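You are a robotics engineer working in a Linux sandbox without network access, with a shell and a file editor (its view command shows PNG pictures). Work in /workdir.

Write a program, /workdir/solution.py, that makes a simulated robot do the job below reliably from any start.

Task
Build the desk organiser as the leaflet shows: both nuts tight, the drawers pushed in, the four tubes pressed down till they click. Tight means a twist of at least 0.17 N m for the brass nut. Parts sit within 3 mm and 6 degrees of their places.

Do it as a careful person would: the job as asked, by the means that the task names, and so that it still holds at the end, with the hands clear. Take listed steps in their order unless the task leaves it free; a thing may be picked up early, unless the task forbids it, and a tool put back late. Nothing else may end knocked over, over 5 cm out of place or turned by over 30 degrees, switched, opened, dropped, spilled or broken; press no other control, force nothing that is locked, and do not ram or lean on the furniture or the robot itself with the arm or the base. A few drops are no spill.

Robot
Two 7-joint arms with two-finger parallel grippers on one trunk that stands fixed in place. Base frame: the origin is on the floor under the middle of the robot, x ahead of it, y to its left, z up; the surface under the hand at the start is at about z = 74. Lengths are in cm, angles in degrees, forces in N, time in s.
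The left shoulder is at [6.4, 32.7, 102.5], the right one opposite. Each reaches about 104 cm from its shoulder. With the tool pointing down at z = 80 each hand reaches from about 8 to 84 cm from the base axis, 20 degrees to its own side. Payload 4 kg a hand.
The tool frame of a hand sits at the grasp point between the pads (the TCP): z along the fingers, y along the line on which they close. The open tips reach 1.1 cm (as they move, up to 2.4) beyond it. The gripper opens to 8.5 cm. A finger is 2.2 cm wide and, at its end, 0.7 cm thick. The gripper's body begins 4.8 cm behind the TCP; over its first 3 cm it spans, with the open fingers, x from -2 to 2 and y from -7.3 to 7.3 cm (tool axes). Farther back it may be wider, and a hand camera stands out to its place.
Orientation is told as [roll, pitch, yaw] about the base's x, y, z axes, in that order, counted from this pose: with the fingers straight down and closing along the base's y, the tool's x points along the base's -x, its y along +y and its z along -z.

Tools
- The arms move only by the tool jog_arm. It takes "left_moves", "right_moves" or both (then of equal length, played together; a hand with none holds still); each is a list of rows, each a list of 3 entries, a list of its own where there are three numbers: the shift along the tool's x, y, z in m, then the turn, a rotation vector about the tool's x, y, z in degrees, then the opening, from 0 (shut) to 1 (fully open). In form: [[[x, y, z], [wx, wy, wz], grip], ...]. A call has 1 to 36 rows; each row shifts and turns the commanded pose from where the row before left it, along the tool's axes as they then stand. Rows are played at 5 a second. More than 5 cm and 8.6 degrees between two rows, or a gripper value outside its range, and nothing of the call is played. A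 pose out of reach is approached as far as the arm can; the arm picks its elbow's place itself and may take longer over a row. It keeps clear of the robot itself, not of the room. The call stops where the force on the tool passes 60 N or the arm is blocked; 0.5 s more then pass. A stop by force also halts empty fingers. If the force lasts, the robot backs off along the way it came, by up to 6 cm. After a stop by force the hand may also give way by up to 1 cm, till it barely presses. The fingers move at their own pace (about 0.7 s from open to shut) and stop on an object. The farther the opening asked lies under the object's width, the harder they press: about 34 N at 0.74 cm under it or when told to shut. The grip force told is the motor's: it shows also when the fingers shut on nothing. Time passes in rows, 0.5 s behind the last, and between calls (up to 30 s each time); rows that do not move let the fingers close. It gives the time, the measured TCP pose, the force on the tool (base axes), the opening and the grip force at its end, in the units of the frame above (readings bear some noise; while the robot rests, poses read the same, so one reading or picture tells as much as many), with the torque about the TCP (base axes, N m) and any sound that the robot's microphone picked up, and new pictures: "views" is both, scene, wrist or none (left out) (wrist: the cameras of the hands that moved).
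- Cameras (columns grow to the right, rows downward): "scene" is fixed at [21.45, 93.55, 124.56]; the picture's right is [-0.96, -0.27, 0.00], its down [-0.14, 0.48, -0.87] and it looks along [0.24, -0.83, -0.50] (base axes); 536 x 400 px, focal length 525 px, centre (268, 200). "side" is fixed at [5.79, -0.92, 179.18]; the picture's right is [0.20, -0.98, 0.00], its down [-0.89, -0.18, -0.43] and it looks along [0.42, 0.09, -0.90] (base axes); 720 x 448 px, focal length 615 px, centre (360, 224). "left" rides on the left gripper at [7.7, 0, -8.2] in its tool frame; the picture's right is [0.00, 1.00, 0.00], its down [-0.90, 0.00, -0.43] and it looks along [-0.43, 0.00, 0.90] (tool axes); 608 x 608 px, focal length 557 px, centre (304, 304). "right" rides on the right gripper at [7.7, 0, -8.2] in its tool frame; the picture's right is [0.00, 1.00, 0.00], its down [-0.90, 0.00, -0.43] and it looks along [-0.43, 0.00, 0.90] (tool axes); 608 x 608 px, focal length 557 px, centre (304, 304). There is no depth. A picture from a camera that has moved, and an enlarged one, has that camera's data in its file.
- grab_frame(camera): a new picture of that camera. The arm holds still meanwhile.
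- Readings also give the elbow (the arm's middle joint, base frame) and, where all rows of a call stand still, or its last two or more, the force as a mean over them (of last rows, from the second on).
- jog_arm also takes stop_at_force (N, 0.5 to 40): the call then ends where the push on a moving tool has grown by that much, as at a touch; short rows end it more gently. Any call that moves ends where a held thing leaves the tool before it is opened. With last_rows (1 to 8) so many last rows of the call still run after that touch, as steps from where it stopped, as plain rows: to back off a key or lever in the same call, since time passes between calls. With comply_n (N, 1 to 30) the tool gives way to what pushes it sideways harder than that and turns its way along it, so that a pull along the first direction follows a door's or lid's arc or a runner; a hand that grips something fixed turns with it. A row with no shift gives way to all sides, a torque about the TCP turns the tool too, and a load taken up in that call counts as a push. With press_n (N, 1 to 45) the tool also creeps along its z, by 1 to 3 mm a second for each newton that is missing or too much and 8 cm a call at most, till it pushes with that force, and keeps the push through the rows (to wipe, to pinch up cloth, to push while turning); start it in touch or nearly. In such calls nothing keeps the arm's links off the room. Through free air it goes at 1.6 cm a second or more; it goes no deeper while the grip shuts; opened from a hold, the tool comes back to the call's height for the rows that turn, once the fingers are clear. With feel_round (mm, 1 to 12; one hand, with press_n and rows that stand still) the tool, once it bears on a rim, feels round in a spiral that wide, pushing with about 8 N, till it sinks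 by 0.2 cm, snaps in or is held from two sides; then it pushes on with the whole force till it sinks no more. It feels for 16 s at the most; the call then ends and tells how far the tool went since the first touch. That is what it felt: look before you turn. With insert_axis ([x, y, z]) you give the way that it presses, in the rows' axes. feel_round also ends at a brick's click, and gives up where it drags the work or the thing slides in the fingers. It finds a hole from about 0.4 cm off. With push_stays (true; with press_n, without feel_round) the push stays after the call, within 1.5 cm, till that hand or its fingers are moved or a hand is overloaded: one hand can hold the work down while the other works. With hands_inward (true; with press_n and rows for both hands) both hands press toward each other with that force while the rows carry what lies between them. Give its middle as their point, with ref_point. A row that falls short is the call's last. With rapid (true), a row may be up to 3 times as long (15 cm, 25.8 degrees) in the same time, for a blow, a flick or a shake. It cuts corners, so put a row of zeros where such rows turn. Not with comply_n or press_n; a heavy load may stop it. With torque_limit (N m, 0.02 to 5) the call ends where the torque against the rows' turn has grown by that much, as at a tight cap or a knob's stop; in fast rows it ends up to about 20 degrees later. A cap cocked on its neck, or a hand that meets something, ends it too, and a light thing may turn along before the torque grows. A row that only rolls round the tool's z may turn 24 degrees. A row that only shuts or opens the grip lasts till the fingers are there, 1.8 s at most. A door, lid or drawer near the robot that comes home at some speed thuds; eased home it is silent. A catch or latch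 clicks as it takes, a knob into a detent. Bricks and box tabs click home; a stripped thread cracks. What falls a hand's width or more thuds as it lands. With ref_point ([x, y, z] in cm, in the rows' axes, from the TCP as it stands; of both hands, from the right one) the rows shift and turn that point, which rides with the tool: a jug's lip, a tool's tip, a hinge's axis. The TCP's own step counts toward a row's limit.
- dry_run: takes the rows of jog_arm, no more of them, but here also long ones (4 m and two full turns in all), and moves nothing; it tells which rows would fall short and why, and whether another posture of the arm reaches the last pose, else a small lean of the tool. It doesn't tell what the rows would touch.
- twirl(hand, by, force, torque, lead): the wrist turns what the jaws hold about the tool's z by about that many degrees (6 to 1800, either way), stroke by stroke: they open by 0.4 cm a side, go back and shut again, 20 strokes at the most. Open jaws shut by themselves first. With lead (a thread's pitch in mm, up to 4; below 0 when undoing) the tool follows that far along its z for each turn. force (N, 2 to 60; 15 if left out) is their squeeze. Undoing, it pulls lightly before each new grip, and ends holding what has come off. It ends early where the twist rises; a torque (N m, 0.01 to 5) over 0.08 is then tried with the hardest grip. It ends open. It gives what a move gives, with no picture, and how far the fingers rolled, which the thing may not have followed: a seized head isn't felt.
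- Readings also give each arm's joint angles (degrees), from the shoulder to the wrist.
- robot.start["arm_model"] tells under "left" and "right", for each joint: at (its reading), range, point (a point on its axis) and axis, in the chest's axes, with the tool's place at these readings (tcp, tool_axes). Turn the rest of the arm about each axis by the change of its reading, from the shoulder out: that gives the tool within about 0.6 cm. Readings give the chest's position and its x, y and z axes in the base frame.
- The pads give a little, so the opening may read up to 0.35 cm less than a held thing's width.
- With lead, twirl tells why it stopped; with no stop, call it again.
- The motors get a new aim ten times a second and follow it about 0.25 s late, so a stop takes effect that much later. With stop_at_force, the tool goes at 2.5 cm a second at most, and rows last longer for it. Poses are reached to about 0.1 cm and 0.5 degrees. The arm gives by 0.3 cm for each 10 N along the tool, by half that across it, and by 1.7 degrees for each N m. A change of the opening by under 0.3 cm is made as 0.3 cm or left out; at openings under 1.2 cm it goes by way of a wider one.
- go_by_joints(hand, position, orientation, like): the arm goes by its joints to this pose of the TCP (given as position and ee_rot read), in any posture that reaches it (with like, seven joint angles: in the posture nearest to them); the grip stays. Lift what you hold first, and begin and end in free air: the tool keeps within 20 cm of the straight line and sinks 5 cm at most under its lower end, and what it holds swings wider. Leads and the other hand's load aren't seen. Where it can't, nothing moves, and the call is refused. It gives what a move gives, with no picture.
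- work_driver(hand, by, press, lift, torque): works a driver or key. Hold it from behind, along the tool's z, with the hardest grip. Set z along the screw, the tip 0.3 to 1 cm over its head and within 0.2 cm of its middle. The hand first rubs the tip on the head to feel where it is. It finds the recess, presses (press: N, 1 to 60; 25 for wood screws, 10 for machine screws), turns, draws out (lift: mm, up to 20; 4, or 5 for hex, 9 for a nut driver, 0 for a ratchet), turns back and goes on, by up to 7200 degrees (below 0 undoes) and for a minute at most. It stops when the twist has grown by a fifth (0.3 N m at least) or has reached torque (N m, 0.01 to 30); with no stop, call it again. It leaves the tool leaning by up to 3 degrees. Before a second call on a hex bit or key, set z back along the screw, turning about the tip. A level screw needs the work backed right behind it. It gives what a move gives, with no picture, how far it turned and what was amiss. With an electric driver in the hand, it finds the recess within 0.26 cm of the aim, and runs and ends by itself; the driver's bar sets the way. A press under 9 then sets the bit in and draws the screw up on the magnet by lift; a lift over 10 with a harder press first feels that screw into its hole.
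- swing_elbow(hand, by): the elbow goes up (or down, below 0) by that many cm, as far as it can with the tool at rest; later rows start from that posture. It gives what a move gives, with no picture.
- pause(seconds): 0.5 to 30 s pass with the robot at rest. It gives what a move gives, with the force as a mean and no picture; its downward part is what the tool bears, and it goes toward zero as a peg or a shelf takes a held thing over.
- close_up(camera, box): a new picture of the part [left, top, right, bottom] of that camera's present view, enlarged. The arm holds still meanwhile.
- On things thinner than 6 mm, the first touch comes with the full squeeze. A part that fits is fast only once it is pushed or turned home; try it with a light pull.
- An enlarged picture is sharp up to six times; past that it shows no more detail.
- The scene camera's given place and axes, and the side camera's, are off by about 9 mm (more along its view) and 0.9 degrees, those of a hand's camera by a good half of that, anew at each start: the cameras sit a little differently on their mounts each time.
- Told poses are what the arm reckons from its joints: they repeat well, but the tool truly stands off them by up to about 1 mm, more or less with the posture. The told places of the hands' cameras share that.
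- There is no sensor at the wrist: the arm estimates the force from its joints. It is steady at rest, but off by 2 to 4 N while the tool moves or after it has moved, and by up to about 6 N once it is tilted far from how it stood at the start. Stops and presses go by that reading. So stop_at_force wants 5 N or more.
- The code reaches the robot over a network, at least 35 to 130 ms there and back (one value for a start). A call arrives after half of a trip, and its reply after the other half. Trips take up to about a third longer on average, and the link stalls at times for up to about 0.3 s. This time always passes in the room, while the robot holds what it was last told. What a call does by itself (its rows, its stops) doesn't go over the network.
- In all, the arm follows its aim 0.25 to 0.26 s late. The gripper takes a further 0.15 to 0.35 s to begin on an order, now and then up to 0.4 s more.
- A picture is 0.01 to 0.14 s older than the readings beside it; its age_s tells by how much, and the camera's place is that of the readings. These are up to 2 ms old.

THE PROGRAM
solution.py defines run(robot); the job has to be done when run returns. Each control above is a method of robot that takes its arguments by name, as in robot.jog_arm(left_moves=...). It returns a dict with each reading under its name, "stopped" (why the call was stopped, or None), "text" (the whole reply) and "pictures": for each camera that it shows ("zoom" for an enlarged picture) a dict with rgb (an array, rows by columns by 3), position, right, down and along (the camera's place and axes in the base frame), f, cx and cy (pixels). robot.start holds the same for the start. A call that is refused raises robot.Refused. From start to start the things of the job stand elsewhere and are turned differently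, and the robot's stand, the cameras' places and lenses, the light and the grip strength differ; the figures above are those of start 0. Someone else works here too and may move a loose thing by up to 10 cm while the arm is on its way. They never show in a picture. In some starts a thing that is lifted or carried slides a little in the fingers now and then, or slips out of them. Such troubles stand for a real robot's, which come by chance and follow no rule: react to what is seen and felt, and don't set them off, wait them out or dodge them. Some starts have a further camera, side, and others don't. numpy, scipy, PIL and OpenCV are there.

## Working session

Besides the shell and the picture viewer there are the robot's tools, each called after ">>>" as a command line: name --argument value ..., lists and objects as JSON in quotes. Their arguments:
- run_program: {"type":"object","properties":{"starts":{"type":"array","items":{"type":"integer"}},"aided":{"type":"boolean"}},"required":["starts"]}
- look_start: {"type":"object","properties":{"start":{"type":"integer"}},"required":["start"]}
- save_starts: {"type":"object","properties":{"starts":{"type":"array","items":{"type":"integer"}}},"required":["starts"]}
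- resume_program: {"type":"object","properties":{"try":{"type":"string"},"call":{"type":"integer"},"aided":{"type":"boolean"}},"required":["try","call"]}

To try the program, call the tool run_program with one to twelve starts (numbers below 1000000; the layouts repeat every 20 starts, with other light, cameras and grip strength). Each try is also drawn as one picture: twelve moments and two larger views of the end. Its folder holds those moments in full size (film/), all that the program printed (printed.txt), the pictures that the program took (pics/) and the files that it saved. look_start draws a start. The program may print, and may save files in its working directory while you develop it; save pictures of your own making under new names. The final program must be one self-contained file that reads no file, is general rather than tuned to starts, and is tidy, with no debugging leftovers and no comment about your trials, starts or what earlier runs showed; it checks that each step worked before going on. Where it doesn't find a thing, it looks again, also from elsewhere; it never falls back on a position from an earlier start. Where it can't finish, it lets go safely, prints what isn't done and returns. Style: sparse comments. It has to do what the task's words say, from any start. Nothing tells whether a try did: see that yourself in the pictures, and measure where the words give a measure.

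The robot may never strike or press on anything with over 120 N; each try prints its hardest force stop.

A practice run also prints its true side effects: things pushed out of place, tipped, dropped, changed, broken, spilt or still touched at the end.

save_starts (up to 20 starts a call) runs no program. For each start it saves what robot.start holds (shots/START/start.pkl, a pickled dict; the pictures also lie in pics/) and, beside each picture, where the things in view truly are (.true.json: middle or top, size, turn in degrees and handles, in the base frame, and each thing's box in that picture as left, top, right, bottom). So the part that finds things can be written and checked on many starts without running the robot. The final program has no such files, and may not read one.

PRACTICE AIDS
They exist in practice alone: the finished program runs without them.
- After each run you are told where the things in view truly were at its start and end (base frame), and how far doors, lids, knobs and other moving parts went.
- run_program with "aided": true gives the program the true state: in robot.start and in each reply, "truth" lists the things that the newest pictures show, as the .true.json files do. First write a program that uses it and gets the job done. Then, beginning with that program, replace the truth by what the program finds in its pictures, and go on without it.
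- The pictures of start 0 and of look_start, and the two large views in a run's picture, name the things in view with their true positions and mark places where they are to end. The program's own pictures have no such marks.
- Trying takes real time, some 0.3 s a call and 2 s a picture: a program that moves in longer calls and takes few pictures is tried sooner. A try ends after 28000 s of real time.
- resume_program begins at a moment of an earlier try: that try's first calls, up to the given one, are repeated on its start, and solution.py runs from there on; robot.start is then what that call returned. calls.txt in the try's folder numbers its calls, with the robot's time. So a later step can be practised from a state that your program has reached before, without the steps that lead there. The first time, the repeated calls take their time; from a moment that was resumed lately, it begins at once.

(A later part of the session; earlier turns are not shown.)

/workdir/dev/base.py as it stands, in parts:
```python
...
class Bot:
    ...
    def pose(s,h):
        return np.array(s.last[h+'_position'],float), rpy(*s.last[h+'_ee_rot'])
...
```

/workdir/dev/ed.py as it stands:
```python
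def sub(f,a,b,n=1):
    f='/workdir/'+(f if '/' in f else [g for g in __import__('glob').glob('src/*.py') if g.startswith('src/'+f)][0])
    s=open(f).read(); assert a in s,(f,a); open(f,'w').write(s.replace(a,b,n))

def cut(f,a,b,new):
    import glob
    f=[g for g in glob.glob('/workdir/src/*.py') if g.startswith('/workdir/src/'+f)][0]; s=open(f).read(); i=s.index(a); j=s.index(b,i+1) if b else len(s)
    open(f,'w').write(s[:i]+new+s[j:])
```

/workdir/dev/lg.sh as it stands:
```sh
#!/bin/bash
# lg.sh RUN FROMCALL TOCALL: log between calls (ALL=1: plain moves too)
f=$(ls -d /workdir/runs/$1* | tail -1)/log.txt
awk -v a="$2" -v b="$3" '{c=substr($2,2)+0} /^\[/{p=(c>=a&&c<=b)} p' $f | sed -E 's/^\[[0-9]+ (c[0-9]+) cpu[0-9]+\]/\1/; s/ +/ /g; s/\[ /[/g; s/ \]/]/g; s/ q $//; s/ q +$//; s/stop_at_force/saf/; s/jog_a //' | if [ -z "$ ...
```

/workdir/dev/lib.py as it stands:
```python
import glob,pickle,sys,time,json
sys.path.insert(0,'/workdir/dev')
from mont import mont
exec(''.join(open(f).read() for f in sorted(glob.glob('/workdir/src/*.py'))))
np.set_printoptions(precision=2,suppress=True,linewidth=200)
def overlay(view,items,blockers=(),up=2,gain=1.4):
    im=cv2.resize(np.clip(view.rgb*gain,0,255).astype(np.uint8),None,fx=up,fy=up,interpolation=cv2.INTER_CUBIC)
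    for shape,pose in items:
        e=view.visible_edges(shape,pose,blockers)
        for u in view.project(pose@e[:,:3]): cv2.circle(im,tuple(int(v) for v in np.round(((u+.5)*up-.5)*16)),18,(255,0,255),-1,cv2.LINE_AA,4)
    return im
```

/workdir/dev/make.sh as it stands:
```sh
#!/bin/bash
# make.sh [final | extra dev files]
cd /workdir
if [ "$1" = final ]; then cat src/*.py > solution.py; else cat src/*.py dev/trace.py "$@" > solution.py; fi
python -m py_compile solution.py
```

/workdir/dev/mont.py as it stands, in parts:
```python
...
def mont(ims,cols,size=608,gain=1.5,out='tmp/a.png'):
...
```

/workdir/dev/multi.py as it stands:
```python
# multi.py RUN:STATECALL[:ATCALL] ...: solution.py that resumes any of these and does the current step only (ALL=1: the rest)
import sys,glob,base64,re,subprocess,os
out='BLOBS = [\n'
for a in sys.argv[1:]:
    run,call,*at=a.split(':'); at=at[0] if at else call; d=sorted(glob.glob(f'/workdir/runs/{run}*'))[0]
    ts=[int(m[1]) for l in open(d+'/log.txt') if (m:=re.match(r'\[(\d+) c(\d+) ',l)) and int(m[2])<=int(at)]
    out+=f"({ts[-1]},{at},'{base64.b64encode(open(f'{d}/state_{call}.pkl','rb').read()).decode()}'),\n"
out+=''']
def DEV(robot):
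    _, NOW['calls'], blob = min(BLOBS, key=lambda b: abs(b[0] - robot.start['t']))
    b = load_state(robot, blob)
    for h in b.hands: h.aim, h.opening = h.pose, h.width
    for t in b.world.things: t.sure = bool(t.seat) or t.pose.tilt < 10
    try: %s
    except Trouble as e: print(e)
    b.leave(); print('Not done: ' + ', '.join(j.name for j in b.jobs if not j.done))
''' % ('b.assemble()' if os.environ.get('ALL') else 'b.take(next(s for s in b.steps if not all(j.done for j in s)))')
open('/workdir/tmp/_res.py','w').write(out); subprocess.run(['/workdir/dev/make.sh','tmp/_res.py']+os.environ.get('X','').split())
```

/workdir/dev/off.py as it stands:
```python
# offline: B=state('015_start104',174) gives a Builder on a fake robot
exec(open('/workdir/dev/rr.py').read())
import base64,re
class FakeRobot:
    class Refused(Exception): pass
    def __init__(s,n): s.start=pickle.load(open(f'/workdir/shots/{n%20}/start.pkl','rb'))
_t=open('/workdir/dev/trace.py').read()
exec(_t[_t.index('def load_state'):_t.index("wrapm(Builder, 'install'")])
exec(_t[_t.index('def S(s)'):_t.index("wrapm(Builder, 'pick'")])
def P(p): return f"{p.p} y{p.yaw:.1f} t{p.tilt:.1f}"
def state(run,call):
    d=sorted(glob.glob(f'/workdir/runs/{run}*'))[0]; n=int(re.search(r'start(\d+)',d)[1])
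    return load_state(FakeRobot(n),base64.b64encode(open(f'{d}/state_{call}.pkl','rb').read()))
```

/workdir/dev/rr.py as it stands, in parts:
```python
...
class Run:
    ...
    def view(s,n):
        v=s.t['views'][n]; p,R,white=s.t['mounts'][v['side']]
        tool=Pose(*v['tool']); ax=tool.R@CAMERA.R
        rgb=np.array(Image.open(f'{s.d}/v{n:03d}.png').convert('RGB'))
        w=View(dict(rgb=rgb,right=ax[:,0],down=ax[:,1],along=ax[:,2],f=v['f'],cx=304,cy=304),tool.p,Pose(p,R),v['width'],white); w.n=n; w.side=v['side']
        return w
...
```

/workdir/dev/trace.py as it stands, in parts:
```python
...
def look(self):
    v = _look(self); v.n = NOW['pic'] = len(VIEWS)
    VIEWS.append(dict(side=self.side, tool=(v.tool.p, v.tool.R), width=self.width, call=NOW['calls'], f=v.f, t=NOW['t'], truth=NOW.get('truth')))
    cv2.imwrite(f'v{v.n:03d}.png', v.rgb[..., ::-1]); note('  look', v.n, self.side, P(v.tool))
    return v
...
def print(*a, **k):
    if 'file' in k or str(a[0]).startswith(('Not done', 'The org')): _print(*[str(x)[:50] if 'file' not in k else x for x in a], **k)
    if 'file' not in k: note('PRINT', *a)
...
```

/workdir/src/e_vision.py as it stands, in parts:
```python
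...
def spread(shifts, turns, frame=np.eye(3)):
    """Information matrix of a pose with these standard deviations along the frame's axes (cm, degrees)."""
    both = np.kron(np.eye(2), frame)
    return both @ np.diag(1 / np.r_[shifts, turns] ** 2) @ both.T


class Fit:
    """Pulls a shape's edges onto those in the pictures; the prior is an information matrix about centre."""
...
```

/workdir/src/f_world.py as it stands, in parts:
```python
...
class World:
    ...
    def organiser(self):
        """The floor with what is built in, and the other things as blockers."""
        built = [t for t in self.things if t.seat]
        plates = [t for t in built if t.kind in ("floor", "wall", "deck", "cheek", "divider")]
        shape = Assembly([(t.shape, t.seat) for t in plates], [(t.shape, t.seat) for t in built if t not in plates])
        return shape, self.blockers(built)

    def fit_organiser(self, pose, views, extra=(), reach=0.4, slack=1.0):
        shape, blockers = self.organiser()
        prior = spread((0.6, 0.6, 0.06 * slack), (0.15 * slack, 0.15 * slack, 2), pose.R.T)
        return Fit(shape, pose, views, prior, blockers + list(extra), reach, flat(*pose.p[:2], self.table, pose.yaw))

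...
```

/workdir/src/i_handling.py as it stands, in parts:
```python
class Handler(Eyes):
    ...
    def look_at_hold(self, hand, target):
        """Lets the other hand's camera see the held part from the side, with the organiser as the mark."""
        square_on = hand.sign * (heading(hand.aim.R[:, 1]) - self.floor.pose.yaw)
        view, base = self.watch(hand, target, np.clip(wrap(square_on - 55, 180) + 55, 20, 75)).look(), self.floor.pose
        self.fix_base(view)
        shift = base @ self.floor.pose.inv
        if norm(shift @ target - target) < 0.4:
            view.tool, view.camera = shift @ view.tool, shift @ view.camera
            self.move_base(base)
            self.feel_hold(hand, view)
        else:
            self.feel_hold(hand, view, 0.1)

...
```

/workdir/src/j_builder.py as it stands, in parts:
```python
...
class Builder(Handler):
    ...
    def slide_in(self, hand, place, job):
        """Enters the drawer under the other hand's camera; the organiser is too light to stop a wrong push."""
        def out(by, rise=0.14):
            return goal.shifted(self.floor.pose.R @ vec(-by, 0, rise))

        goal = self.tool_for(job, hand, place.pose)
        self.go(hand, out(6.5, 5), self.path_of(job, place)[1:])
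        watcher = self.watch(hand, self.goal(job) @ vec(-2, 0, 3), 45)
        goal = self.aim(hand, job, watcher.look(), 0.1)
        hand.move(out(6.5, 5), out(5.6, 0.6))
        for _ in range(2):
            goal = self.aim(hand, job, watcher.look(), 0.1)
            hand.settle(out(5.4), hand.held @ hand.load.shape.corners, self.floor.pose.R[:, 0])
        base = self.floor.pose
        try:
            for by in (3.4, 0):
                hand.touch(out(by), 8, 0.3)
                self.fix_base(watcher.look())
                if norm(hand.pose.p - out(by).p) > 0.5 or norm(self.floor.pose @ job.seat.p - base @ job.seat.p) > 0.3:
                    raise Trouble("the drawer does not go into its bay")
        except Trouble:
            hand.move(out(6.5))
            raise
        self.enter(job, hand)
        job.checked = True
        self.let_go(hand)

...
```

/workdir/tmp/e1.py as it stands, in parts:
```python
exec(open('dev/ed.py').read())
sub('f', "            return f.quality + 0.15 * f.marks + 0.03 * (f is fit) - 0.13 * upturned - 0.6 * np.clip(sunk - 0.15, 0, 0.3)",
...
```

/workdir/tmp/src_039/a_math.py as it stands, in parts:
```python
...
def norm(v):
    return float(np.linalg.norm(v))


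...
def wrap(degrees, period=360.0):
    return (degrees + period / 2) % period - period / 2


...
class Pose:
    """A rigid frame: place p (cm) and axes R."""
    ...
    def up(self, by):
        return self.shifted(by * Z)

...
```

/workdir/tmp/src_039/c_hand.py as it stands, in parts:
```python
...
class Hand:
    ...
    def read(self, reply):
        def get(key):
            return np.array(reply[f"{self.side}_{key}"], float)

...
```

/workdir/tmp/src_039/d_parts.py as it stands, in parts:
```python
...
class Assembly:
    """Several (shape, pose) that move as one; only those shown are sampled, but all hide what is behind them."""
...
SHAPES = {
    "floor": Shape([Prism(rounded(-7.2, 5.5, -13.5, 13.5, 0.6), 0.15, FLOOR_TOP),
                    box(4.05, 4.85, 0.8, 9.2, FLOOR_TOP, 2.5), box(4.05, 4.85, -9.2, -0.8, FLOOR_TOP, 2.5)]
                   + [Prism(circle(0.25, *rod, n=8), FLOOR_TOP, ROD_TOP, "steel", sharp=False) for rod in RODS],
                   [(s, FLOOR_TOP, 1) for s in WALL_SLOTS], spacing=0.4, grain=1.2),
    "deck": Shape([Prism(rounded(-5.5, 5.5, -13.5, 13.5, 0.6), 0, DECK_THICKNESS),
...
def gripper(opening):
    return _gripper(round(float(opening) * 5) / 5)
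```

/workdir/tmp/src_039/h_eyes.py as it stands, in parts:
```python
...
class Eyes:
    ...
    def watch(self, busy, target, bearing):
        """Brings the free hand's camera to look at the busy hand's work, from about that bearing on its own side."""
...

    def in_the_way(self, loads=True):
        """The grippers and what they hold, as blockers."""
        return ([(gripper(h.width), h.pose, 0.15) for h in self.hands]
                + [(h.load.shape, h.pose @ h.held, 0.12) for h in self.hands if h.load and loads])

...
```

```bash
cd /workdir && ALL=1 W=175 dev/lg.sh 044_start1022 649 688 | grep -v "dry_run" | head -50
```

```text
c649 look 10 right [45.7 0.85 92.99] y124.8 t179.7
c649 FIT 3 find divider [8, 9, 10] [48.57 0.06 74.35] y1.2 t90.6 q0.85 s0.86 c0.89 n798 
c649 PRINT divider: the divider is not where it was
c650 ! pause l 0 {'seconds': 0.5} [26.04 56.07 106.1] [0. 0.2 -49.7] F [1.8 0.4 3.4] w 8.52 0.0 q [42 -14 78 105 14 78 -98] 
c651 ! pause r 0 {'seconds': 0.5} [45.7 0.85 93.01] [0. -0.2 -55.2] F [-1.3 0.4 -2.4] w 8.52 0.0 q [47 34 10 81 -6 65 89] 
c652 r 3 [45.59 0.87 99.51] [0.1 -0.2 -55.2] F [-1.6 1.5 -2.1] w 8.52 0.1
c652 PICK divider right tool [45.46 -3.77 75.78] yaw 1 tilt 19 pt [-3.2 0. 3.75] w 7.5 cost 8.02
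c653 r 1 [45.6 0.88 99.51] [0. -0.2 -55.2] F [-1.6 1.3 -2.3] w 8.52 0.0
c655 r 36 [43.54 -3.4 87.67] [1. -17.6 32.] F [-1.7 0.7 -2.1] w 8.52 0.1 q [86 42 73 115 -64 49 -128] 
c656 r 7 [43.25 -3.91 81.89] [0.7 -19.3 1.1] F [-2.3 2. -1.1] w 8.52 0.0
c657 look 11 right [43.25 -3.91 81.89] y-178.9 t160.7
c657 FIT 4 refit divider [11] [48.57 0.07 74.28] y1.2 t90.0 q0.80 s0.81 c0.97 n247 d[-0. -0.07 -0.01 -0.62 0.05 0.49]
c658 r 2 [44.43 -3.66 78.48] [0.3 -19.5 1.2] F [-3.2 1.7 -1.2] w 8.52 0.0
c659 look 12 right [44.43 -3.66 78.48] y-178.7 t160.4
c659 FIT 5 refit divider [11, 12] [48.57 0.08 74.28] y1.1 t90.0 q0.71 s0.72 c0.97 n493 d[0.01 0. -0.01 -0. -0.13 -0.02]
c659 FIT 6 refit divider [12] [48.58 0.11 74.28] y1.2 t90.0 q0.71 s0.72 c0.97 n247 d[0.01 0. -0.04 -0. -0.04 0.01]
c659 FIT 7 find divider [12] [48.58 0.11 74.28] y1.2 t90.2 q0.72 s0.73 c0.97 n247 
c660 r 1 [44.55 -3.62 78.21] [-0.1 -19.8 1.3] F [-2.5 1. -0.8] w 8.52 0.0
c661 ! r 6 {'saf': 8} [45.45 -3.66 75.65] [0. -20.2 1.3] F [-1.7 2.3 -1.3] w 8.52 0.0
c662 r 1 [45.42 -3.6 75.85] [0.3 -20.3 1.2] F [-3.5 1.6 2.6] w 7.52 29.2
c663 r 3 [45.36 -3.64 77.15] [0. -20.1 1.3] F [-1.8 0.8 -1.4] w 7.52 28.8
c663 PASS right tool [52.53 -0.97 92.47] yaw 170 tilt 48 pt [-3.2 0. 3.75] w 7.5 cost 0.00 -> left tool [50.5 3.57 93.59] yaw -13 tilt 48 pt [0. 0. 5.4] w 0.6 cost 0.00
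c665 r 27 [52.49 -1.01 92.4] [-46.7 -10.4 170.2] F [-0.5 1. -3.9] w 7.52 28.9 q [5 38 -9 98 -58 50 16] 
c666 look 13 right [52.49 -1.01 92.4] y-9.7 t132.5
c666 FIT 8 SLID divider [13] [48.98 -1.01 88.48] y155.1 t44.3 q0.82 s0.83 c0.97 n208 d[0.21 0.04 0.08 0.07 -0.7 0.04]
c666 in tool [0.36 -0.05 1.51] [0.24 0.4 0.68] [0.75, 0.83, 0.62, 0.58, 0.42]
c667 l 1 [26.04 56.07 106.1] [0. 0.2 -49.7] F [2.4 0.4 3.1] w 2.44 0.1
c668 l 13 [39.97 26.12 108.05] [-0.1 0.2 -49.7] F [2.8 0. 3.6] w 2.44 0.1 q [47 5 40 96 -3 80 -137] 
c669 go_by l 0 [39.8 17.23 107.98] [-45.7 -13.6 -14.] F [1.3 -0.9 2.3] w 2.44 0.1 q [17 11 34 109 130 -85 53] 
c671 l 7 [50.54 11.38 100.73] [-45.6 -14.2 -14.6] F [0.8 0.1 3.5] w 2.44 0.1
c672 l 1 [50.55 11.38 100.73] [-45.6 -14.2 -14.6] F [0.8 0.1 3.5] w 2.44 0.1
c673 look 14 left [50.55 11.38 100.73] y165.6 t132.7
c674 l 2 [50.54 7.77 97.23] [-46. -13.9 -14.5] F [-0.2 0.1 4.5] w 2.44 0.1
c675 look 15 left [50.54 7.77 97.23] y165.7 t132.4
c676 l 1 [50.46 5.85 95.55] [-46. -13.9 -14.4] F [0.3 -0.2 2.8] w 2.44 0.0
c677 look 16 left [50.46 5.85 95.55] y165.7 t132.4
c677 FIT 9 fit divider [14, 15, 16] [49.08 -1.15 88.43] y155.1 t44.1 q0.97 s0.98 c0.96 n464 d[-0.14 0.03 -0.11 -0.14 0.08 0.15]
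c678 l 1 [50.47 5.41 95.21] [-45.9 -13.9 -14.5] F [0.3 -0.9 3.4] w 2.44 0.1
c679 ! l 6 {'saf': 8} [50.47 3.57 93.48] [-45.6 -13.9 -14.2] F [-0.8 -0.5 3.4] w 2.44 0.1
c680 l 1 [50.49 3.6 93.48] [-45.6 -13.9 -14.1] F [-0.6 0. 3.4] w 0.6 27.3
c681 r 1 [52.49 -1.03 92.43] [-46.7 -10.3 170.1] F [-1.6 0.6 -3.1] w 8.32 0.1
c682 r 4 [52.46 -8.01 98.86] [-46.7 -10.3 170.] F [-1.3 0.7 -3.6] w 8.32 0.2
c682 PLACE left tool [66.12 -7.37 87.4] yaw 1 tilt 15 pt [0. 0. 5.4] w 0.6 cost 1.40
c684 r 16 [26.06 -56.04 105.94] [0. -0.1 165.9] F [-1.1 1.8 -2.5] w 8.32 0.1 q [-29 0 20 104 0 76 35] 
c686 ! l 12 [56.31 -0.51 97.24] [-28.9 -15.2 -8.4] F [0.3 0.1 3.7] w 0.0 21.8 q [45 34 38 90 121 -59 28] ['heard: thud', 'stopped in row 4 (left hand): the held thing left the
c686 PRINT divider: the divider slipped out of the fingers
c687 ! pause l 0 {'seconds': 0.5} [56.3 -0.48 97.24] [-29. -15.2 -8.4] F [0.3 0.4 3.8] w 0.0 21.4 q [45 34 38 90 121 -58 29] 
c688 ! pause r 0 {'seconds': 0.5} [26.07 -56.05 105.94] [0. -0.1 165.9] F [-0.9 1.1 -2.4] w 8.32 0.0 q [-29 0 20 104 0 76 35] 
```

```bash
cd /workdir && W=190 dev/lg.sh 041_start1018 470 570 | grep -v "pause\|dry_run" | cut -c1-170 | head -70
```

```text
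c476 FIT 101 find drawer [85, 86, 87] [52.78 -25.9 75.38] y-89.6 t0.4 q0.96 s0.96 c0.96 n1398 
c476 PICK drawer right tool [57.08 -23.5 79.6] yaw -90 tilt 0 pt [-2.4 4.33 2.5] w 0.4 cost 0.45
c480 FIT 102 refit drawer [88] [52.79 -25.88 75.39] y-89.7 t0.2 q0.87 s0.88 c0.95 n428 d[-0.02 0.01 0.02 -0.26 -0.57 -0.12]
c482 FIT 103 refit drawer [88, 89] [52.82 -25.88 75.4] y-89.6 t0.1 q0.81 s0.82 c0.93 n698 d[-0.01 0.03 0.01 0.05 0.03 0.11]
c484 ! r 6 {'saf': 8} [57.15 -23.36 79.61] [-0.1 -0.1 -89.6] F [1.1 0.2 -1.7] w 2.0 0.0
c486 PLACE right tool [58.95 5.47 79.49] yaw -0 tilt 0 pt [-2.4 4.33 2.5] w 0.4 cost 0.05
c492 FIT 104 SLID drawer [90] [54.77 1.08 79.99] y-0.4 t0.5 q0.91 s0.92 c0.91 n272 d[-0.09 -0.05 -0.29 0.07 0.43 -0.26]
c492 in tool [-0.04 -0.04 1.99] [-0.07 0.41 0.26] [0.64, 0.9, 0.92, 0.62, 0.58]
c492 FIT 105 base organiser [90] [66.23 -3.74 74.] y-0.1 t0.0 q0.85 s0.86 c0.92 n427 d[-0.2 0.13 0. -0.03 -0.01 0.02]
c492 goal [58.7 5.65 79.78]
c494 FIT 106 held drawer [91] [55.49 1.33 75.94] y0.1 t0.5 q0.92 s0.94 c0.91 n219 d[-0.01 -0.02 0. -0.11 0.23 -0.08]
c494 in tool [-0.04 -0.05 1.99] [0.04 0.64 0.34] [0.94, 0.94, 0.67, 0.66, 0.72]
c494 FIT 107 base organiser [91] [66.18 -3.76 74.] y-0.3 t0.0 q0.84 s0.86 c0.88 n368 d[-0.05 -0.02 0. 0.01 0.01 -0.24]
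c494 goal [58.67 5.67 79.79]
c497 FIT 108 held drawer [92] [55.68 1.32 75.43] y-0.5 t0.3 q0.94 s0.96 c0.91 n216 d[-0.02 -0.01 -0.03 0.07 0.03 -0.09]
c497 in tool [-0.03 -0.07 2.01] [-0.04 0.68 0.43] [0.96, 0.96, 0.7, 0.68, 0.74]
c497 FIT 109 base organiser [92] [66.17 -3.76 74.] y-0.4 t0.0 q0.83 s0.84 c0.89 n361 d[-0.01 0. -0. -0. 0. -0.03]
c497 goal [58.68 5.69 79.81]
c499 ! r 7 {'saf': 8} [55.07 5.85 79.97] [-0.1 -0.5 -0.5] F [-3.8 0.7 -1.7] w 0.44 25.5
c500 FIT 110 base organiser [93] [67.08 -3.79 74.] y-1.4 t0.0 q0.80 s0.84 c0.86 n333 d[0.91 -0.02 0.01 0.02 0. -1.05]
c501 PRINT left drawer: the drawer does not go into its bay
c504 PLACE right tool [59.81 5.73 79.5] yaw -1 tilt 0 pt [-2.4 4.33 2.5] w 0.4 cost 0.06
c511 FIT 111 held drawer [94] [55.65 1.46 80.28] y-1.3 t0.5 q0.92 s0.93 c0.93 n272 d[0.01 -0.02 0.03 -0.06 -0.38 0.01]
c511 in tool [-0.02 -0.08 2.] [0.03 0.3 0.41] [0.93, 0.94, 0.65, 0.62, 0.59]
c511 FIT 112 base organiser [94] [67.05 -3.77 74.] y-1.5 t0.0 q0.81 s0.83 c0.89 n429 d[-0.03 0.01 -0.01 -0.01 -0.01 -0.08]
c511 goal [59.76 5.83 79.79]
c513 FIT 113 held drawer [95] [56.45 1.55 75.87] y-1.3 t0.1 q0.93 s0.95 c0.94 n224 d[-0.02 0.01 -0.03 0.01 0.1 0.03]
c513 in tool [-0.01 -0.07 2.03] [0.02 0.4 0.38] [0.95, 0.95, 0.71, 0.95, 0.65]
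c513 FIT 114 base organiser [95] [67.02 -3.81 74.] y-1.6 t0.0 q0.85 s0.87 c0.89 n370 d[-0.03 -0.03 -0. 0. 0.01 -0.13]
c513 goal [59.77 5.8 79.82]
c515 FIT 115 held drawer [96] [56.61 1.48 75.44] y-1.8 t0.1 q0.91 s0.93 c0.93 n222 d[-0.02 -0.01 -0.02 -0.06 -0.09 -0.05]
c515 in tool [0.01 -0.08 2.06] [0.08 0.31 0.43] [0.93, 0.94, 0.72, 0.69, 0.72]
c515 FIT 116 base organiser [96] [66.99 -3.8 74.] y-1.7 t0.0 q0.82 s0.85 c0.88 n360 d[-0.02 0.01 -0. 0. 0. -0.08]
c515 goal [59.78 5.83 79.85]
c519 ! r 7 {'saf': 8} [56.16 6.09 80.01] [-0.1 -0.2 -1.7] F [-4. 0.7 -1.2] w 0.44 25.3
c520 FIT 117 base organiser [97] [67.89 -3.87 74.] y-2.7 t0.0 q0.82 s0.85 c0.88 n330 d[0.9 -0.05 0. -0. -0. -1.06]
c521 PRINT left drawer: the drawer does not go into its bay
c524 PLACE right tool [60.85 5.81 79.49] yaw -3 tilt 0 pt [-2.4 4.33 2.5] w 0.4 cost 0.14
c531 FIT 118 held drawer [98] [56.62 1.68 80.29] y-2.7 t0.3 q0.95 s0.96 c0.94 n275 d[0.05 0.02 0. 0.04 -0.19 -0.06]
c531 in tool [-0.03 -0.06 2.06] [0.04 0.12 0.48] [0.96, 0.96, 0.93, 0.63, 0.66]
c531 FIT 119 base organiser [98] [67.89 -3.8 74.] y-2.7 t0.0 q0.80 s0.82 c0.89 n433 d[-0.01 0.07 -0. -0. -0.01 0.]
c531 goal [60.81 5.94 79.86]
c533 FIT 120 held drawer [99] [57.42 1.77 75.86] y-2.7 t0.4 q0.93 s0.95 c0.93 n234 d[-0.03 0. -0.03 -0.06 0.24 -0.]
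c533 in tool [-0.01 -0.05 2.08] [0.1 0.36 0.48] [0.95, 0.95, 0.61, 0.65, 0.93]
c533 FIT 121 base organiser [99] [67.85 -3.82 74.] y-2.8 t0.0 q0.81 s0.85 c0.87 n369 d[-0.04 -0.03 0. -0. 0. -0.09]
c533 goal [60.8 5.92 79.88]
c535 FIT 122 held drawer [100] [57.53 1.67 75.44] y-3.1 t0.3 q0.91 s0.93 c0.91 n227 d[-0.01 -0.02 -0. -0.02 0.03 -0.02]
c535 in tool [-0. -0.07 2.09] [0.12 0.38 0.5] [0.93, 0.93, 0.68, 0.69, 0.61]
c535 FIT 123 base organiser [100] [67.82 -3.83 74.] y-3.0 t0.0 q0.80 s0.86 c0.85 n364 d[-0.02 -0.01 -0. -0. 0. -0.14]
c535 goal [60.8 5.95 79.89]
c537 ! r 7 {'saf': 8} [57.16 6.31 80.07] [-0.1 -0.2 -3.] F [-4.6 -0.4 -0.4] w 0.39 25.4
c538 FIT 124 base organiser [101] [68.64 -3.88 74.] y-3.7 t0.0 q0.80 s0.85 c0.86 n332 d[0.82 -0.01 0. -0. -0.01 -0.74]
c539 PRINT left drawer: the drawer does not go into its bay
c542 PLACE right tool [61.76 5.92 79.49] yaw -4 tilt 0 pt [-2.4 4.33 2.5] w 0.4 cost 0.30
c549 FIT 125 held drawer [102] [57.52 1.89 80.39] y-3.2 t0.3 q0.93 s0.94 c0.94 n274 d[0.08 -0. 0.04 0.02 -0.34 0.03]
c549 in tool [-0.06 -0.08 2.06] [0.1 0.05 0.47] [0.94, 0.94, 0.71, 0.63, 0.63]
c549 FIT 126 base organiser [102] [68.65 -3.86 74.] y-3.9 t0.0 q0.81 s0.83 c0.88 n430 d[0. 0.02 -0. 0. 0. -0.17]
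c549 goal [61.74 6.04 79.86]
c551 FIT 127 held drawer [103] [58.28 1.95 75.9] y-3.6 t0.1 q0.93 s0.95 c0.94 n230 d[-0.1 -0. -0.05 -0.02 0.16 0.02]
c551 in tool [0.03 -0.08 2.11] [0.11 0.2 0.45] [0.95, 0.95, 0.95, 0.68, 0.96]
c551 FIT 128 base organiser [103] [68.56 -3.9 74.] y-4.0 t0.0 q0.82 s0.83 c0.90 n367 d[-0.08 -0.04 0. -0. 0. -0.16]
c551 goal [61.77 6.02 79.9]
c555 FIT 129 held drawer [104] [58.52 1.83 75.48] y-4.0 t0.1 q0.92 s0.94 c0.92 n222 d[0.02 -0.03 0.02 -0.08 0.06 -0.01]
c555 in tool [0.01 -0.1 2.09] [0.2 0.27 0.46] [0.94, 0.93, 0.94, 0.68, 0.7]
c555 FIT 130 base organiser [104] [68.54 -3.9 74.] y-4.2 t0.0 q0.82 s0.85 c0.89 n359 d[-0.03 -0.01 0. 0. 0. -0.14]
c555 goal [61.74 6.05 79.89]
c557 ! r 7 {'saf': 8} [58.01 6.49 80.03] [0.1 -0.1 -4.2] F [-4. 1.1 -1.2] w 0.39 25.2
c558 FIT 131 base organiser [105] [69.31 -3.94 74.] y-4.8 t0.0 q0.76 s0.80 c0.87 n330 d[0.78 0.02 0. 0. -0.01 -0.6]
c559 PRINT left drawer: the drawer does not go into its bay
c562 SETDOWN right tool [48.21 -1.63 78.21] yaw -0 tilt 0 pt [-2.4 4.33 2.5] w 0.4 cost 0.00
```

```bash
cd /workdir && python - <<'E'
exec(open('dev/off.py').read())
R=Run('041_start1018'); vs=R.t['views']
for i in (89,90,91,92,93,96):
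    print(i,vs[i]['call'],[(t['name'][:9],t['centre'],t['yaw'],t['tilt'],t['foot_top_z']) for t in vs[i]['truth'] if t['name'][:5] in ('littl','organ','handl') ][:4])
mont([(f"{i} c{vs[i]['call']}",R.view(i).rgb) for i in (92,93)],2,608)
E
W=170 dev/lg.sh 041_start1018 0 470 | grep "HARN\|PRINT" | cut -c1-110
```

```text
89 482 [('organiser', [65.7, -3.9, 77.6], -90.0, 0, [74.0, 81.3]), ('handled d', [66.5, -3.8, 83.4], -90.0, 0, [79.5, 87.4]), ('little dr', [52.8, -25.2, 77.2], -180.0, 0, [75.3, 79.2]), ('little dr', [55.0, -39.3, 77.2], -89.0, 0, [75.3, 79.2])]
90 492 [('organiser', [65.7, -3.9, 77.6], -90.0, 0, [74.0, 81.3]), ('handled d', [66.5, -3.8, 83.4], -90.0, 0, [79.5, 87.4]), ('little dr', [54.2, 1.1, 82.1], -90.0, 0, [80.2, 84.1]), ('little dr', [55.0, -39.3, 77.2], -89.0, 0, [75.3, 79.2])]
91 494 [('organiser', [65.7, -3.9, 77.6], -90.0, 0, [74.0, 81.3]), ('handled d', [66.5, -3.8, 83.4], -90.0, 0, [79.5, 87.4]), ('little dr', [54.9, 1.4, 78.0], -90.0, 0, [76.1, 80.0]), ('little dr', [55.0, -39.3, 77.2], -89.0, 0, [75.3, 79.2])]
92 497 [('organiser', [65.7, -3.9, 77.6], -90.0, 0, [74.0, 81.3]), ('handled d', [66.5, -3.8, 83.4], -90.0, 0, [79.5, 87.4]), ('little dr', [55.1, 1.4, 77.6], -90.0, 0, [75.6, 79.6]), ('little dr', [55.0, -39.3, 77.2], -89.0, 0, [75.3, 79.2])]
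93 500 [('organiser', [66.5, -3.9, 77.6], -91.0, 0, [74.0, 81.3]), ('handled d', [67.4, -3.9, 83.4], -91.0, 0, [79.5, 87.4]), ('little dr', [56.8, 1.5, 77.6], -91.0, 1, [75.6, 79.6]), ('little dr', [55.0, -39.3, 77.2], -89.0, 0, [75.3, 79.2])]
96 515 [('organiser', [66.5, -3.9, 77.6], -91.0, 0, [74.0, 81.3]), ('handled d', [67.4, -3.9, 83.4], -91.0, 0, [79.5, 87.4]), ('little dr', [56.0, 1.6, 77.6], -91.0, 0, [75.6, 79.6]), ('little dr', [55.0, -39.3, 77.2], -89.0, 0, [75.3, 79.2])]
c111 HARNESS drop wall 3 of 13 [66.15 11.85 89.4]
c112 PRINT left wall: the wall slipped out of the fingers
c192 HARNESS drop deck 3 of 9 [70.48 -3.99 92.83]
c193 PRINT deck: the deck slipped out of the fingers
c256 HARNESS drop nut 7 of 11 [68.42 7.99 85.86]
c257 PRINT left nut: the nut slipped out of the fingers
c456 HARNESS drop drawer 4 of 20 [54.85 -13.16 93.63]
c457 PRINT left drawer: the drawer slipped out of the fingers
```

View /workdir/tmp/a.png

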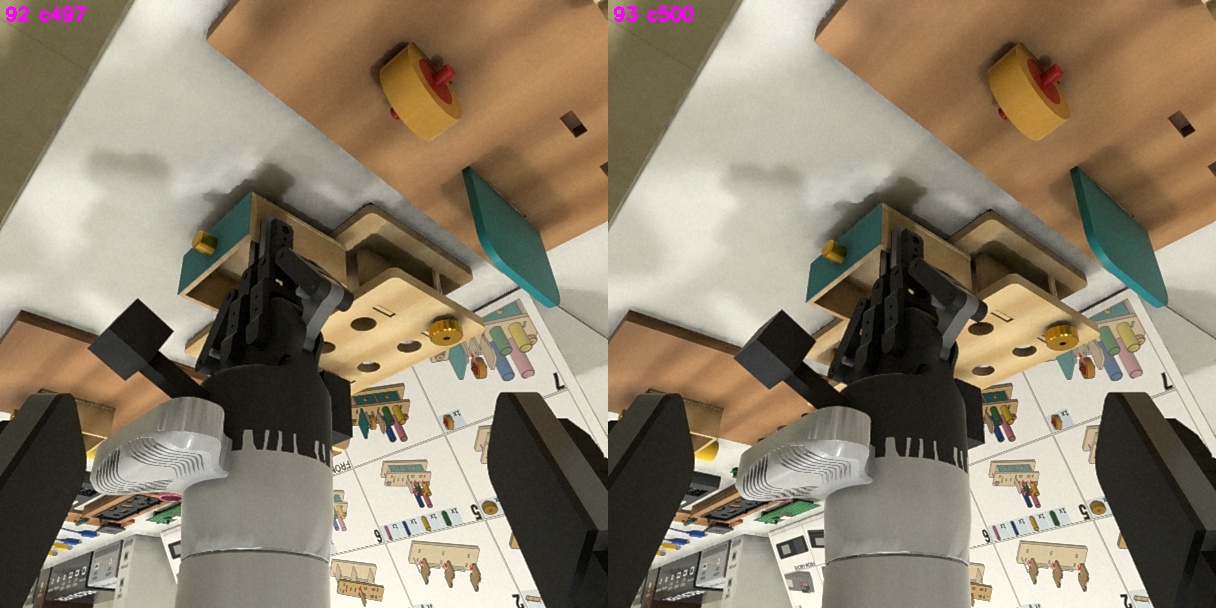

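```bash
cd /workdir && grep -l "does not go into its bay" runs/0[2-4]*/log.txt | xargs -n1 dirname | xargs -n1 basename | xargs; cat dev/rr.py | head -60; sed -n '/^class Fit/,/^def search/p' src/e_vision.py | head -120
```

```text
024_start1037 041_start1018
# load a run: R=load('runs/006_start0'); R.view(n)
exec(open('/workdir/dev/lib.py').read())
from PIL import Image
class Run:
    def __init__(s,d):
        if not d.startswith('runs'): d=sorted(glob.glob(f'/workdir/runs/{d}*'))[0]
        s.d=d; s.t=pickle.load(open(d+'/trace.pkl','rb'))
    def view(s,n):
        v=s.t['views'][n]; p,R,white=s.t['mounts'][v['side']]
        tool=Pose(*v['tool']); ax=tool.R@CAMERA.R
        rgb=np.array(Image.open(f'{s.d}/v{n:03d}.png').convert('RGB'))
        w=View(dict(rgb=rgb,right=ax[:,0],down=ax[:,1],along=ax[:,2],f=v['f'],cx=304,cy=304),tool.p,Pose(p,R),v['width'],white); w.n=n; w.side=v['side']
        return w
    def fit(s,i,k=-1,up=2,crop=True):
        f=s.t['fits'][i]; v=s.view(f['views'][k]); v.camera=Pose(*f['cams'][k]); pose=Pose(*f['pose'])
        shape=SHAPES.get(f['kind'])
        if shape is None:
            ms=[(k,SHAPES[k],Pose(p,R)) for k,p,R in f['members']]; pl=("floor", "wall", "deck", "cheek", "divider")
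            shape=Assembly([m[1:] for m in ms if m[0] in pl],[m[1:] for m in ms if m[0] not in pl]); shape.corners=shape.edges[:,:3]
        im=overlay(v,[(shape,pose)],[(SHAPES.get(k) or gripper(k),Pose(p,R),m) for k,p,R,m in f['blockers']],up)
        if crop:
            u=v.project(pose@shape.corners)*up; a=np.clip(u.min(0)-30,0,608*up).astype(int); b=np.clip(u.max(0)+30,0,608*up).astype(int)
            if (b-a).min()>10: im=im[a[1]:b[1],a[0]:b[0]]
        return (f"{i} {f['tag']} {f['kind']} q{f['q']:.2f}",im)
class Fit:
    """Pulls a shape's edges onto those in the pictures; the prior is an information matrix about centre."""

    def __init__(self, shape, pose, views, prior, blockers=(), reach=0.4, centre=None):
        self.shape, self.views, self.blockers = shape, views, blockers
        centre = centre or pose
        for k, share in enumerate((1, 1, 0.6, 0.4, 0.25, 0.15, 0.1, 0.1)):
            if k in (0, 2, 5):
                seen = [(view, view.visible_edges(shape, pose, blockers)) for view in views]
                seen = [(view, edges) for view, edges in seen if len(edges) > 3]
            found = []
            for view, edges in seen:
                pixels = max(2.0, share * reach * view.scale(pose @ shape.middle))
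                found.append((view, edges[:, :3], pixels, *view.find_edges(edges, pose, pixels)))
            for _ in range(3):
                information, pull, support = prior.copy(), prior @ pose.offset(centre), [np.zeros(1)]
                for view, local, pixels, targets, normals, weights in found:
                    q = view.camera.inv @ (pose @ local)
                    miss = ((targets - view.project(pose @ local)) * normals).sum(1)
                    grad = view.f / q[:, 2:] * np.c_[normals, -(normals * q[:, :2]).sum(1) / q[:, 2]] @ view.camera.R.T @ pose.R
                    J = np.c_[grad, np.radians(np.cross(local, grad))]
                    w = np.minimum(weights, 1) / (1 + (miss / (0.3 * pixels)) ** 2) ** 2 / max(1.0, 0.3 * pixels) ** 2 / max(1.0, len(miss) / 40)
                    information += J.T @ (J * w[:, None])
                    pull += J.T @ (w * miss)
                    support.append(np.minimum(weights * 2, 1) * (abs(miss) < max(1.2, 0.035 * view.scale(pose @ shape.middle))))
                pose = pose.nudged(np.linalg.solve(information, pull))
        self.hits = [(view, view.cells(targets), hit) for (view, _, _, targets, *_), hit in zip(found, support[1:])]
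        support = np.concatenate(support)
        strengths = np.concatenate([np.zeros(1)] + [weights for *_, weights in found])
        self.contrast = float((support * np.sqrt(np.minimum(strengths / 5, 1))).mean())
        self.pose, self.information, self.support, self.count = pose, information, float(support.mean()), len(support)

    def discount(self):
        """Takes no support from edges that other things explain."""
        near = [(shape, pose) for shape, pose, _ in self.blockers
                if norm(pose @ shape.middle - self.pose.p) < shape.radius + self.shape.radius + 8]
        own = [hit[~np.any([0 * hit] + [view.tracing(*other)[cells] for other in near], axis=0)] for view, cells, hit in self.hits]
        self.support = min(self.support, float(np.concatenate([np.zeros(1 + self.count // 40), *own]).mean()) + 0.03)
        return self

    def matches(self):
        return [np.concatenate(m) for m in zip(*(v.colour_match(self.shape, self.pose, self.blockers) for v in self.views))]

    @property
    def colour(self):
        paints, match = self.matches
        _, kind, counts = np.unique(paints, return_inverse=True, return_counts=True)
        weight = counts[kind] ** -0.5
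        return float((match @ weight + 0.25) / (weight.sum() + 0.5))

    @property
    def marks(self):
        """How clearly the faces of a second colour show where they should, from -1 to 1."""
        paints, match = self.matches
        return float(np.tanh((2 * match[paints != self.shape.paints[0]] - 1).sum() / 10))

    @property
    def quality(self):
        return self.support * min(1.0, self.colour / 0.9) * self.count / (self.count + 4)


def some(rows, n):
    return np.random.default_rng(0).permutation(len(rows))[:n]


def colour_merit(view, shape, rows, R, p):
    """For many poses (R, p) at once: how well the faces' colours match."""
    skin, paints = shape.skin[rows], shape.paints[rows]
    eye = np.einsum("nji,nj->ni", R, view.camera.p - p)
    weight = np.clip(unit(eye) @ skin[:, 3:].T, 0, 0.5) + 1e-4
    match = view.match(paints, skin[:, :3] @ R.transpose(0, 2, 1) + p[:, None])
    return (match * weight).sum(1) / weight.sum(1)


def edge_merit(view, shape, rows, R, p, slack):
    """For many poses at once: the share of the edges that have a picture's edge within the slack."""
    edges = shape.edges[rows]
    eye = np.einsum("nji,nj->ni", R, view.camera.p - p)
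    n, m = np.nonzero(facing(edges, unit(eye[:, None] - edges[:, :3])))
    points = np.einsum("kij,kj->ki", R[n], edges[m, :3]) + p[n]
    pixels = view.project(points)
    along = view.project(points + 0.01 * np.einsum("kij,kj->ki", R[n], edges[m, 3:6])) - pixels
    way = np.round(np.arctan2(along[:, 0], -along[:, 1]) / np.pi * DIRECTIONS).astype(int) % DIRECTIONS
    row, column = view.cells(pixels)
    reach = np.maximum(slack * view.f / np.linalg.norm(eye, axis=1), 1.5)[n]
    match = np.where(view.blind[row, column], 0.35, 1 / (1 + (view.edge_gaps[way, row, column] / reach) ** 2))
    return np.bincount(n, match, len(p)) / (np.bincount(n, minlength=len(p)) + 1)


def search(view, shape, rest, yaws, spots, step, most=4, loose=False):
```

```bash
cd /workdir && cat > tmp/t2.py <<'E'
exec(open('dev/off.py').read())
for d in sorted(glob.glob('runs/0[2-4]*_start10[0-9][0-9]')):
    if not os.path.exists(d+'/trace.pkl'): continue
    try: R=Run(d)
    except Exception as e: continue
    fs=R.t['fits']; vs=R.t['views']
    for i,f in enumerate(fs):
        if f['kind']=='drawer' and f['tag'] in('held','SLID') and i+1<len(fs) and fs[i+1]['tag']=='base':
            n=f['views'][0]; pose=Pose(*f['pose'])
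            if pose.p[2]>75.7 or not vs[n].get('truth'): continue
            mid=pose@SHAPES['drawer'].middle
            ts=[t for t in vs[n]['truth'] if t['name']=='little drawer' and norm(np.array(t['centre'])-mid)<2]
            if not ts: continue
            t=ts[0]; tz=(np.mean(t['foot_top_z'])*2+t['centre'][2])/3
            g=fs[i+1]; v=R.view(n); v.camera=Pose(*g['cams'][0]); bp=Pose(*g['pose'])
            ms=[(k,SHAPES[k],Pose(p,Rr)) for k,p,Rr in g['members']]; pl=("floor", "wall", "deck", "cheek", "divider")
            shape=Assembly([m[1:] for m in ms if m[0] in pl],[m[1:] for m in ms if m[0] not in pl])
            bl=[(SHAPES.get(k) or gripper(k),Pose(p,Rr),m) for k,p,Rr,m in g['blockers']]
            fr=Fit(shape,bp,[v],spread((0.6,0.6,0.5),(0.15,0.15,2),bp.R.T),bl,0.25)
            o=[t for t in vs[n]['truth'] if t['name']=='handled deck'][0]
            rel=(mid[2]-bp.p[2])-(tz-74); rel2=(mid[2]-fr.pose.p[2])-(tz-74)
            dy=(mid[1]-bp.p[1])-(t['centre'][1]-o['centre'][1]); dy2=(mid[1]-fr.pose.p[1])-(t['centre'][1]-o['centre'][1])
            print(d[5:],n,vs[n]['side'][0],f"true foot {tz-1.965+0.03-75.3:+.2f} | z err {rel:+.2f} free {rel2:+.2f} | y err {dy:+.2f} free {dy2:+.2f} | basez {bp.p[2]:.2f} {fr.pose.p[2]:.2f}")
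E
python tmp/t2.py 2>&1 | tail -70
```

```text
Traceback (most recent call last):
  File "/workdir/tmp/t2.py", line 3, in <module>
    if not os.path.exists(d+'/trace.pkl'): continue
           ^^
NameError: name 'os' is not defined. Did you forget to import 'os'?
```

```bash
cd /workdir && sed -i '1a import os' tmp/t2.py && python tmp/t2.py 2>&1 | cut -c1-130| tail -75
```

```text
024_start1012 88 r true foot +0.10 | z err +0.08 free +0.07 | y err -0.12 free -0.11 | basez 73.99 74.00
024_start1012 96 l true foot +0.17 | z err +0.03 free +0.03 | y err -0.06 free -0.06 | basez 73.99 73.99
024_start1037 79 l true foot +0.03 | z err +0.18 free +0.03 | y err +0.34 free +0.15 | basez 73.98 74.13
024_start1037 83 l true foot +0.03 | z err +0.15 free +0.03 | y err +0.19 free +0.05 | basez 73.98 74.10
024_start1037 98 r true foot +0.17 | z err +0.04 free +0.02 | y err -0.05 free -0.03 | basez 73.97 73.98
032_start1004 104 r true foot +0.17 | z err +0.03 free +0.05 | y err -0.08 free -0.09 | basez 73.96 73.95
032_start1004 114 l true foot +0.06 | z err +0.11 free +0.11 | y err +0.09 free +0.10 | basez 73.98 73.98
032_start1005 79 l true foot +0.20 | z err +0.03 free +0.07 | y err +0.09 free +0.12 | basez 73.99 73.95
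032_start1005 87 l true foot +0.17 | z err +0.04 free +0.04 | y err +0.09 free +0.09 | basez 74.00 73.99
032_start1008 109 r true foot +0.17 | z err +0.01 free -0.01 | y err -0.06 free -0.05 | basez 74.01 74.03
032_start1008 124 r true foot +0.20 | z err -0.04 free -0.06 | y err +0.07 free +0.09 | basez 74.00 74.01
032_start1010 73 l true foot +0.06 | z err +0.12 free +0.13 | y err +0.08 free +0.08 | basez 73.99 73.99
032_start1010 85 r true foot +0.10 | z err +0.08 free +0.05 | y err -0.06 free -0.02 | basez 74.00 74.03
032_start1011 68 r true foot +0.10 | z err +0.09 free +0.08 | y err +0.02 free +0.03 | basez 74.00 74.02
037_start1011 23 l true foot +0.06 | z err +0.17 free +0.20 | y err +0.09 free +0.12 | basez 73.97 73.94
041_start1013 103 r true foot +0.17 | z err -0.03 free -0.03 | y err -0.01 free -0.01 | basez 74.00 74.00
041_start1013 115 r true foot +0.17 | z err +0.03 free +0.04 | y err -0.01 free -0.01 | basez 74.00 73.99
041_start1015 80 r true foot +0.20 | z err +0.01 free +0.01 | y err +0.04 free +0.04 | basez 74.02 74.02
041_start1015 92 l true foot +0.13 | z err +0.02 free +0.04 | y err +0.03 free +0.05 | basez 74.00 73.97
041_start1018 92 l true foot +0.36 | z err -0.20 free -0.03 | y err -0.12 free +0.01 | basez 74.00 73.83
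041_start1018 96 l true foot +0.36 | z err -0.19 free -0.03 | y err -0.19 free -0.05 | basez 74.00 73.83
041_start1018 100 l true foot +0.47 | z err -0.29 free -0.08 | y err -0.17 free -0.01 | basez 74.00 73.80
041_start1018 104 l true foot +0.47 | z err -0.26 free -0.04 | y err -0.32 free -0.14 | basez 74.00 73.78
041_start1018 113 r true foot +0.17 | z err -0.00 free -0.02 | y err -0.05 free -0.04 | basez 74.03 74.04
041_start1018 128 l true foot +0.17 | z err +0.04 free +0.05 | y err +0.08 free +0.09 | basez 74.00 73.99
041_start1019 78 r true foot +0.17 | z err +0.01 free +0.01 | y err +0.07 free +0.07 | basez 73.96 73.96
041_start1019 93 l true foot +0.17 | z err +0.02 free +0.01 | y err +0.04 free +0.03 | basez 73.98 73.98
041_start1022 54 l true foot +0.10 | z err +0.03 free +0.03 | y err +0.03 free +0.04 | basez 73.98 73.97
041_start1022 66 l true foot +0.17 | z err +0.03 free +0.03 | y err -0.02 free -0.02 | basez 73.98 73.98
041_start1026 84 l true foot +0.13 | z err +0.07 free +0.15 | y err +0.04 free +0.16 | basez 73.97 73.89
041_start1026 96 r true foot +0.17 | z err +0.04 free -0.00 | y err -0.01 free +0.04 | basez 74.00 74.05
```

```bash
cd /workdir && python - <<'E'
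exec(open('dev/ed.py').read())
sub('f','''    def fit_organiser(self, pose, views, extra=(), reach=0.4, slack=1.0):
        shape, blockers = self.organiser()
        prior = spread((0.6, 0.6, 0.06 * slack), (0.15 * slack, 0.15 * slack, 2), pose.R.T)''',
'''    def fit_organiser(self, pose, views, extra=(), reach=0.4, slack=1.0, rise=0.06):
        shape, blockers = self.organiser()
        prior = spread((0.6, 0.6, rise * slack), (0.15 * slack, 0.15 * slack, 2), pose.R.T)''')
sub('h','''    def in_the_way(self, loads=True):''','''    def side_view(self, hand):
        """A picture by the watching hand, with the camera's height set right by the organiser in it."""
        view = hand.look()
        fit = self.world.fit_organiser(self.floor.pose, [view], self.in_the_way(), rise=0.4)
        if fit.support > 0.7:
            lift = np.clip(self.world.table - fit.pose.p[2], -0.35, 0.35)
            view.tool, view.camera = view.tool.up(lift), view.camera.up(lift)
        return view

    def in_the_way(self, loads=True):''')
sub('i','''        view, base = self.watch(hand, target, np.clip(wrap(square_on - 55, 180) + 55, 20, 75)).look(), self.floor.pose
''','''        watcher = self.watch(hand, target, np.clip(wrap(square_on - 55, 180) + 55, 20, 75))
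        view, base = self.side_view(watcher), self.floor.pose
''')
sub('j','''        def out(by, rise=0.14):''','''        def out(by, rise=0.12 - 0.1 * (job.tries % 2)):''')
sub('j','watcher.look()','self.side_view(watcher)',3)
sub('j','for by in (3.4, 0):','for by in (3.9, 2.8, 0):')
E
grep -n "side_view\|watcher" src/j_builder.py; ls runs/041_start1018 | grep state_ | sed 's/[^0-9]//g' | sort -n | xargs; ls runs/024_start1037 | grep state_ | sed 's/[^0-9]//g' | sort -n | xargs; W=120 dev/lg.sh 024_start1037 300 520 | grep "JOB\|PRINT\|HARN"
```

```text
249:        watcher = self.watch(hand, self.goal(job) @ vec(-2, 0, 3), 45)
250:        goal = self.aim(hand, job, self.side_view(watcher), 0.1)
253:            goal = self.aim(hand, job, self.side_view(watcher), 0.1)
259:                self.fix_base(self.side_view(watcher))
59 82 100 178 240 310 442 617 692 713 805 934 968 1119 1264 1283
60 88 106 187 209 285 409 474 551 576 645 668 739 805 829 848 871
c409 === JOB left drawer
c445 PRINT left drawer: the drawer does not go into its bay
c474 === JOB right drawer
c486 HARNESS drop drawer 12 of 26 [38.24 -14.7 93.42]
c487 PRINT right drawer: the drawer slipped out of the fingers
```

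```bash
cd /workdir && python dev/multi.py 041_start1018:442:459 2>&1 | tail -3
```

```text
(no output)
```

>>> resume_program --try "runs/041_start1018" --call 459 --aided true

```text
start 1018: the program ran to its end; ended at 1361 s after 90 calls; force stops 0; side effects: none; picture: runs/046_start1018/film.png
truly, at the start (base frame, cm): organiser floor middle [65.7, -4.0, 77.6], turned -90.0 degrees; handled deck middle [50.0, -4.0, 77.9], turned -90.0 degrees; side wall middle [66.7, 31.7, 77.4], turned -93.0 degrees; side wall middle [66.5, 27.2, 77.4], turned -93.0 degrees; side wall middle [66.3, 22.7, 77.4], turned -93.0 degrees; little drawer middle [52.1, -27.7, 77.2], turned 174.0 degrees; little drawer middle [55.0, -39.3, 77.2], turned -89.0 degrees; forked cheek middle [55.2, 32.3, 77.1], turned -93.0 degrees; forked cheek middle [55.0, 27.8, 77.1], turned -93.0 degrees; tape reel middle [53.5, 18.9, 76.9], turned -93.0 degrees; note divider middle [65.9, 16.2, 78.6], turned -93.0 degrees; brass nut middle [48.6, 34.0, 76.0], turned -69.0 degrees; brass nut middle [47.4, 25.7, 76.0], turned 87.0 degrees; pencil tube middle [69.6, -35.7, 79.4], turned 91.0 degrees; pencil tube middle [69.4, -24.5, 79.4], turned 91.0 degrees; pencil tube middle [61.9, -49.2, 75.5], turned -5.0 degrees
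truly, at the end (base frame, cm): organiser floor middle [65.7, -3.9, 77.6], turned -90.0 degrees; handled deck middle [66.5, -3.9, 83.5], turned -90.0 degrees; side wall middle [66.5, 6.1, 77.4], turned -90.0 degrees; side wall middle [66.5, -3.9, 77.4], turned -90.0 degrees; side wall middle [66.5, -13.9, 77.4], turned -90.0 degrees; little drawer middle [65.4, 1.2, 77.2], turned -90.0 degrees; little drawer middle [65.4, -8.9, 77.2], turned -90.0 degrees; forked cheek middle [55.2, 32.3, 77.1], turned -93.0 degrees; forked cheek middle [55.0, 27.8, 77.1], turned -93.0 degrees; tape reel middle [53.5, 18.9, 76.9], turned -93.0 degrees; note divider middle [65.9, 16.2, 78.6], turned -93.0 degrees; brass nut middle [68.5, 8.0, 81.2], turned -37.0 degrees; brass nut middle [68.5, -15.8, 81.1], turned -47.0 degrees; pencil tube middle [69.6, -35.7, 79.4], turned 91.0 degrees; pencil tube middle [69.4, -24.5, 79.4], turned 91.0 degrees; pencil tube middle [61.9, -49.2, 75.5], turned -5.0 degrees
Not done: green tube, yellow tube, blue tube, pink
```

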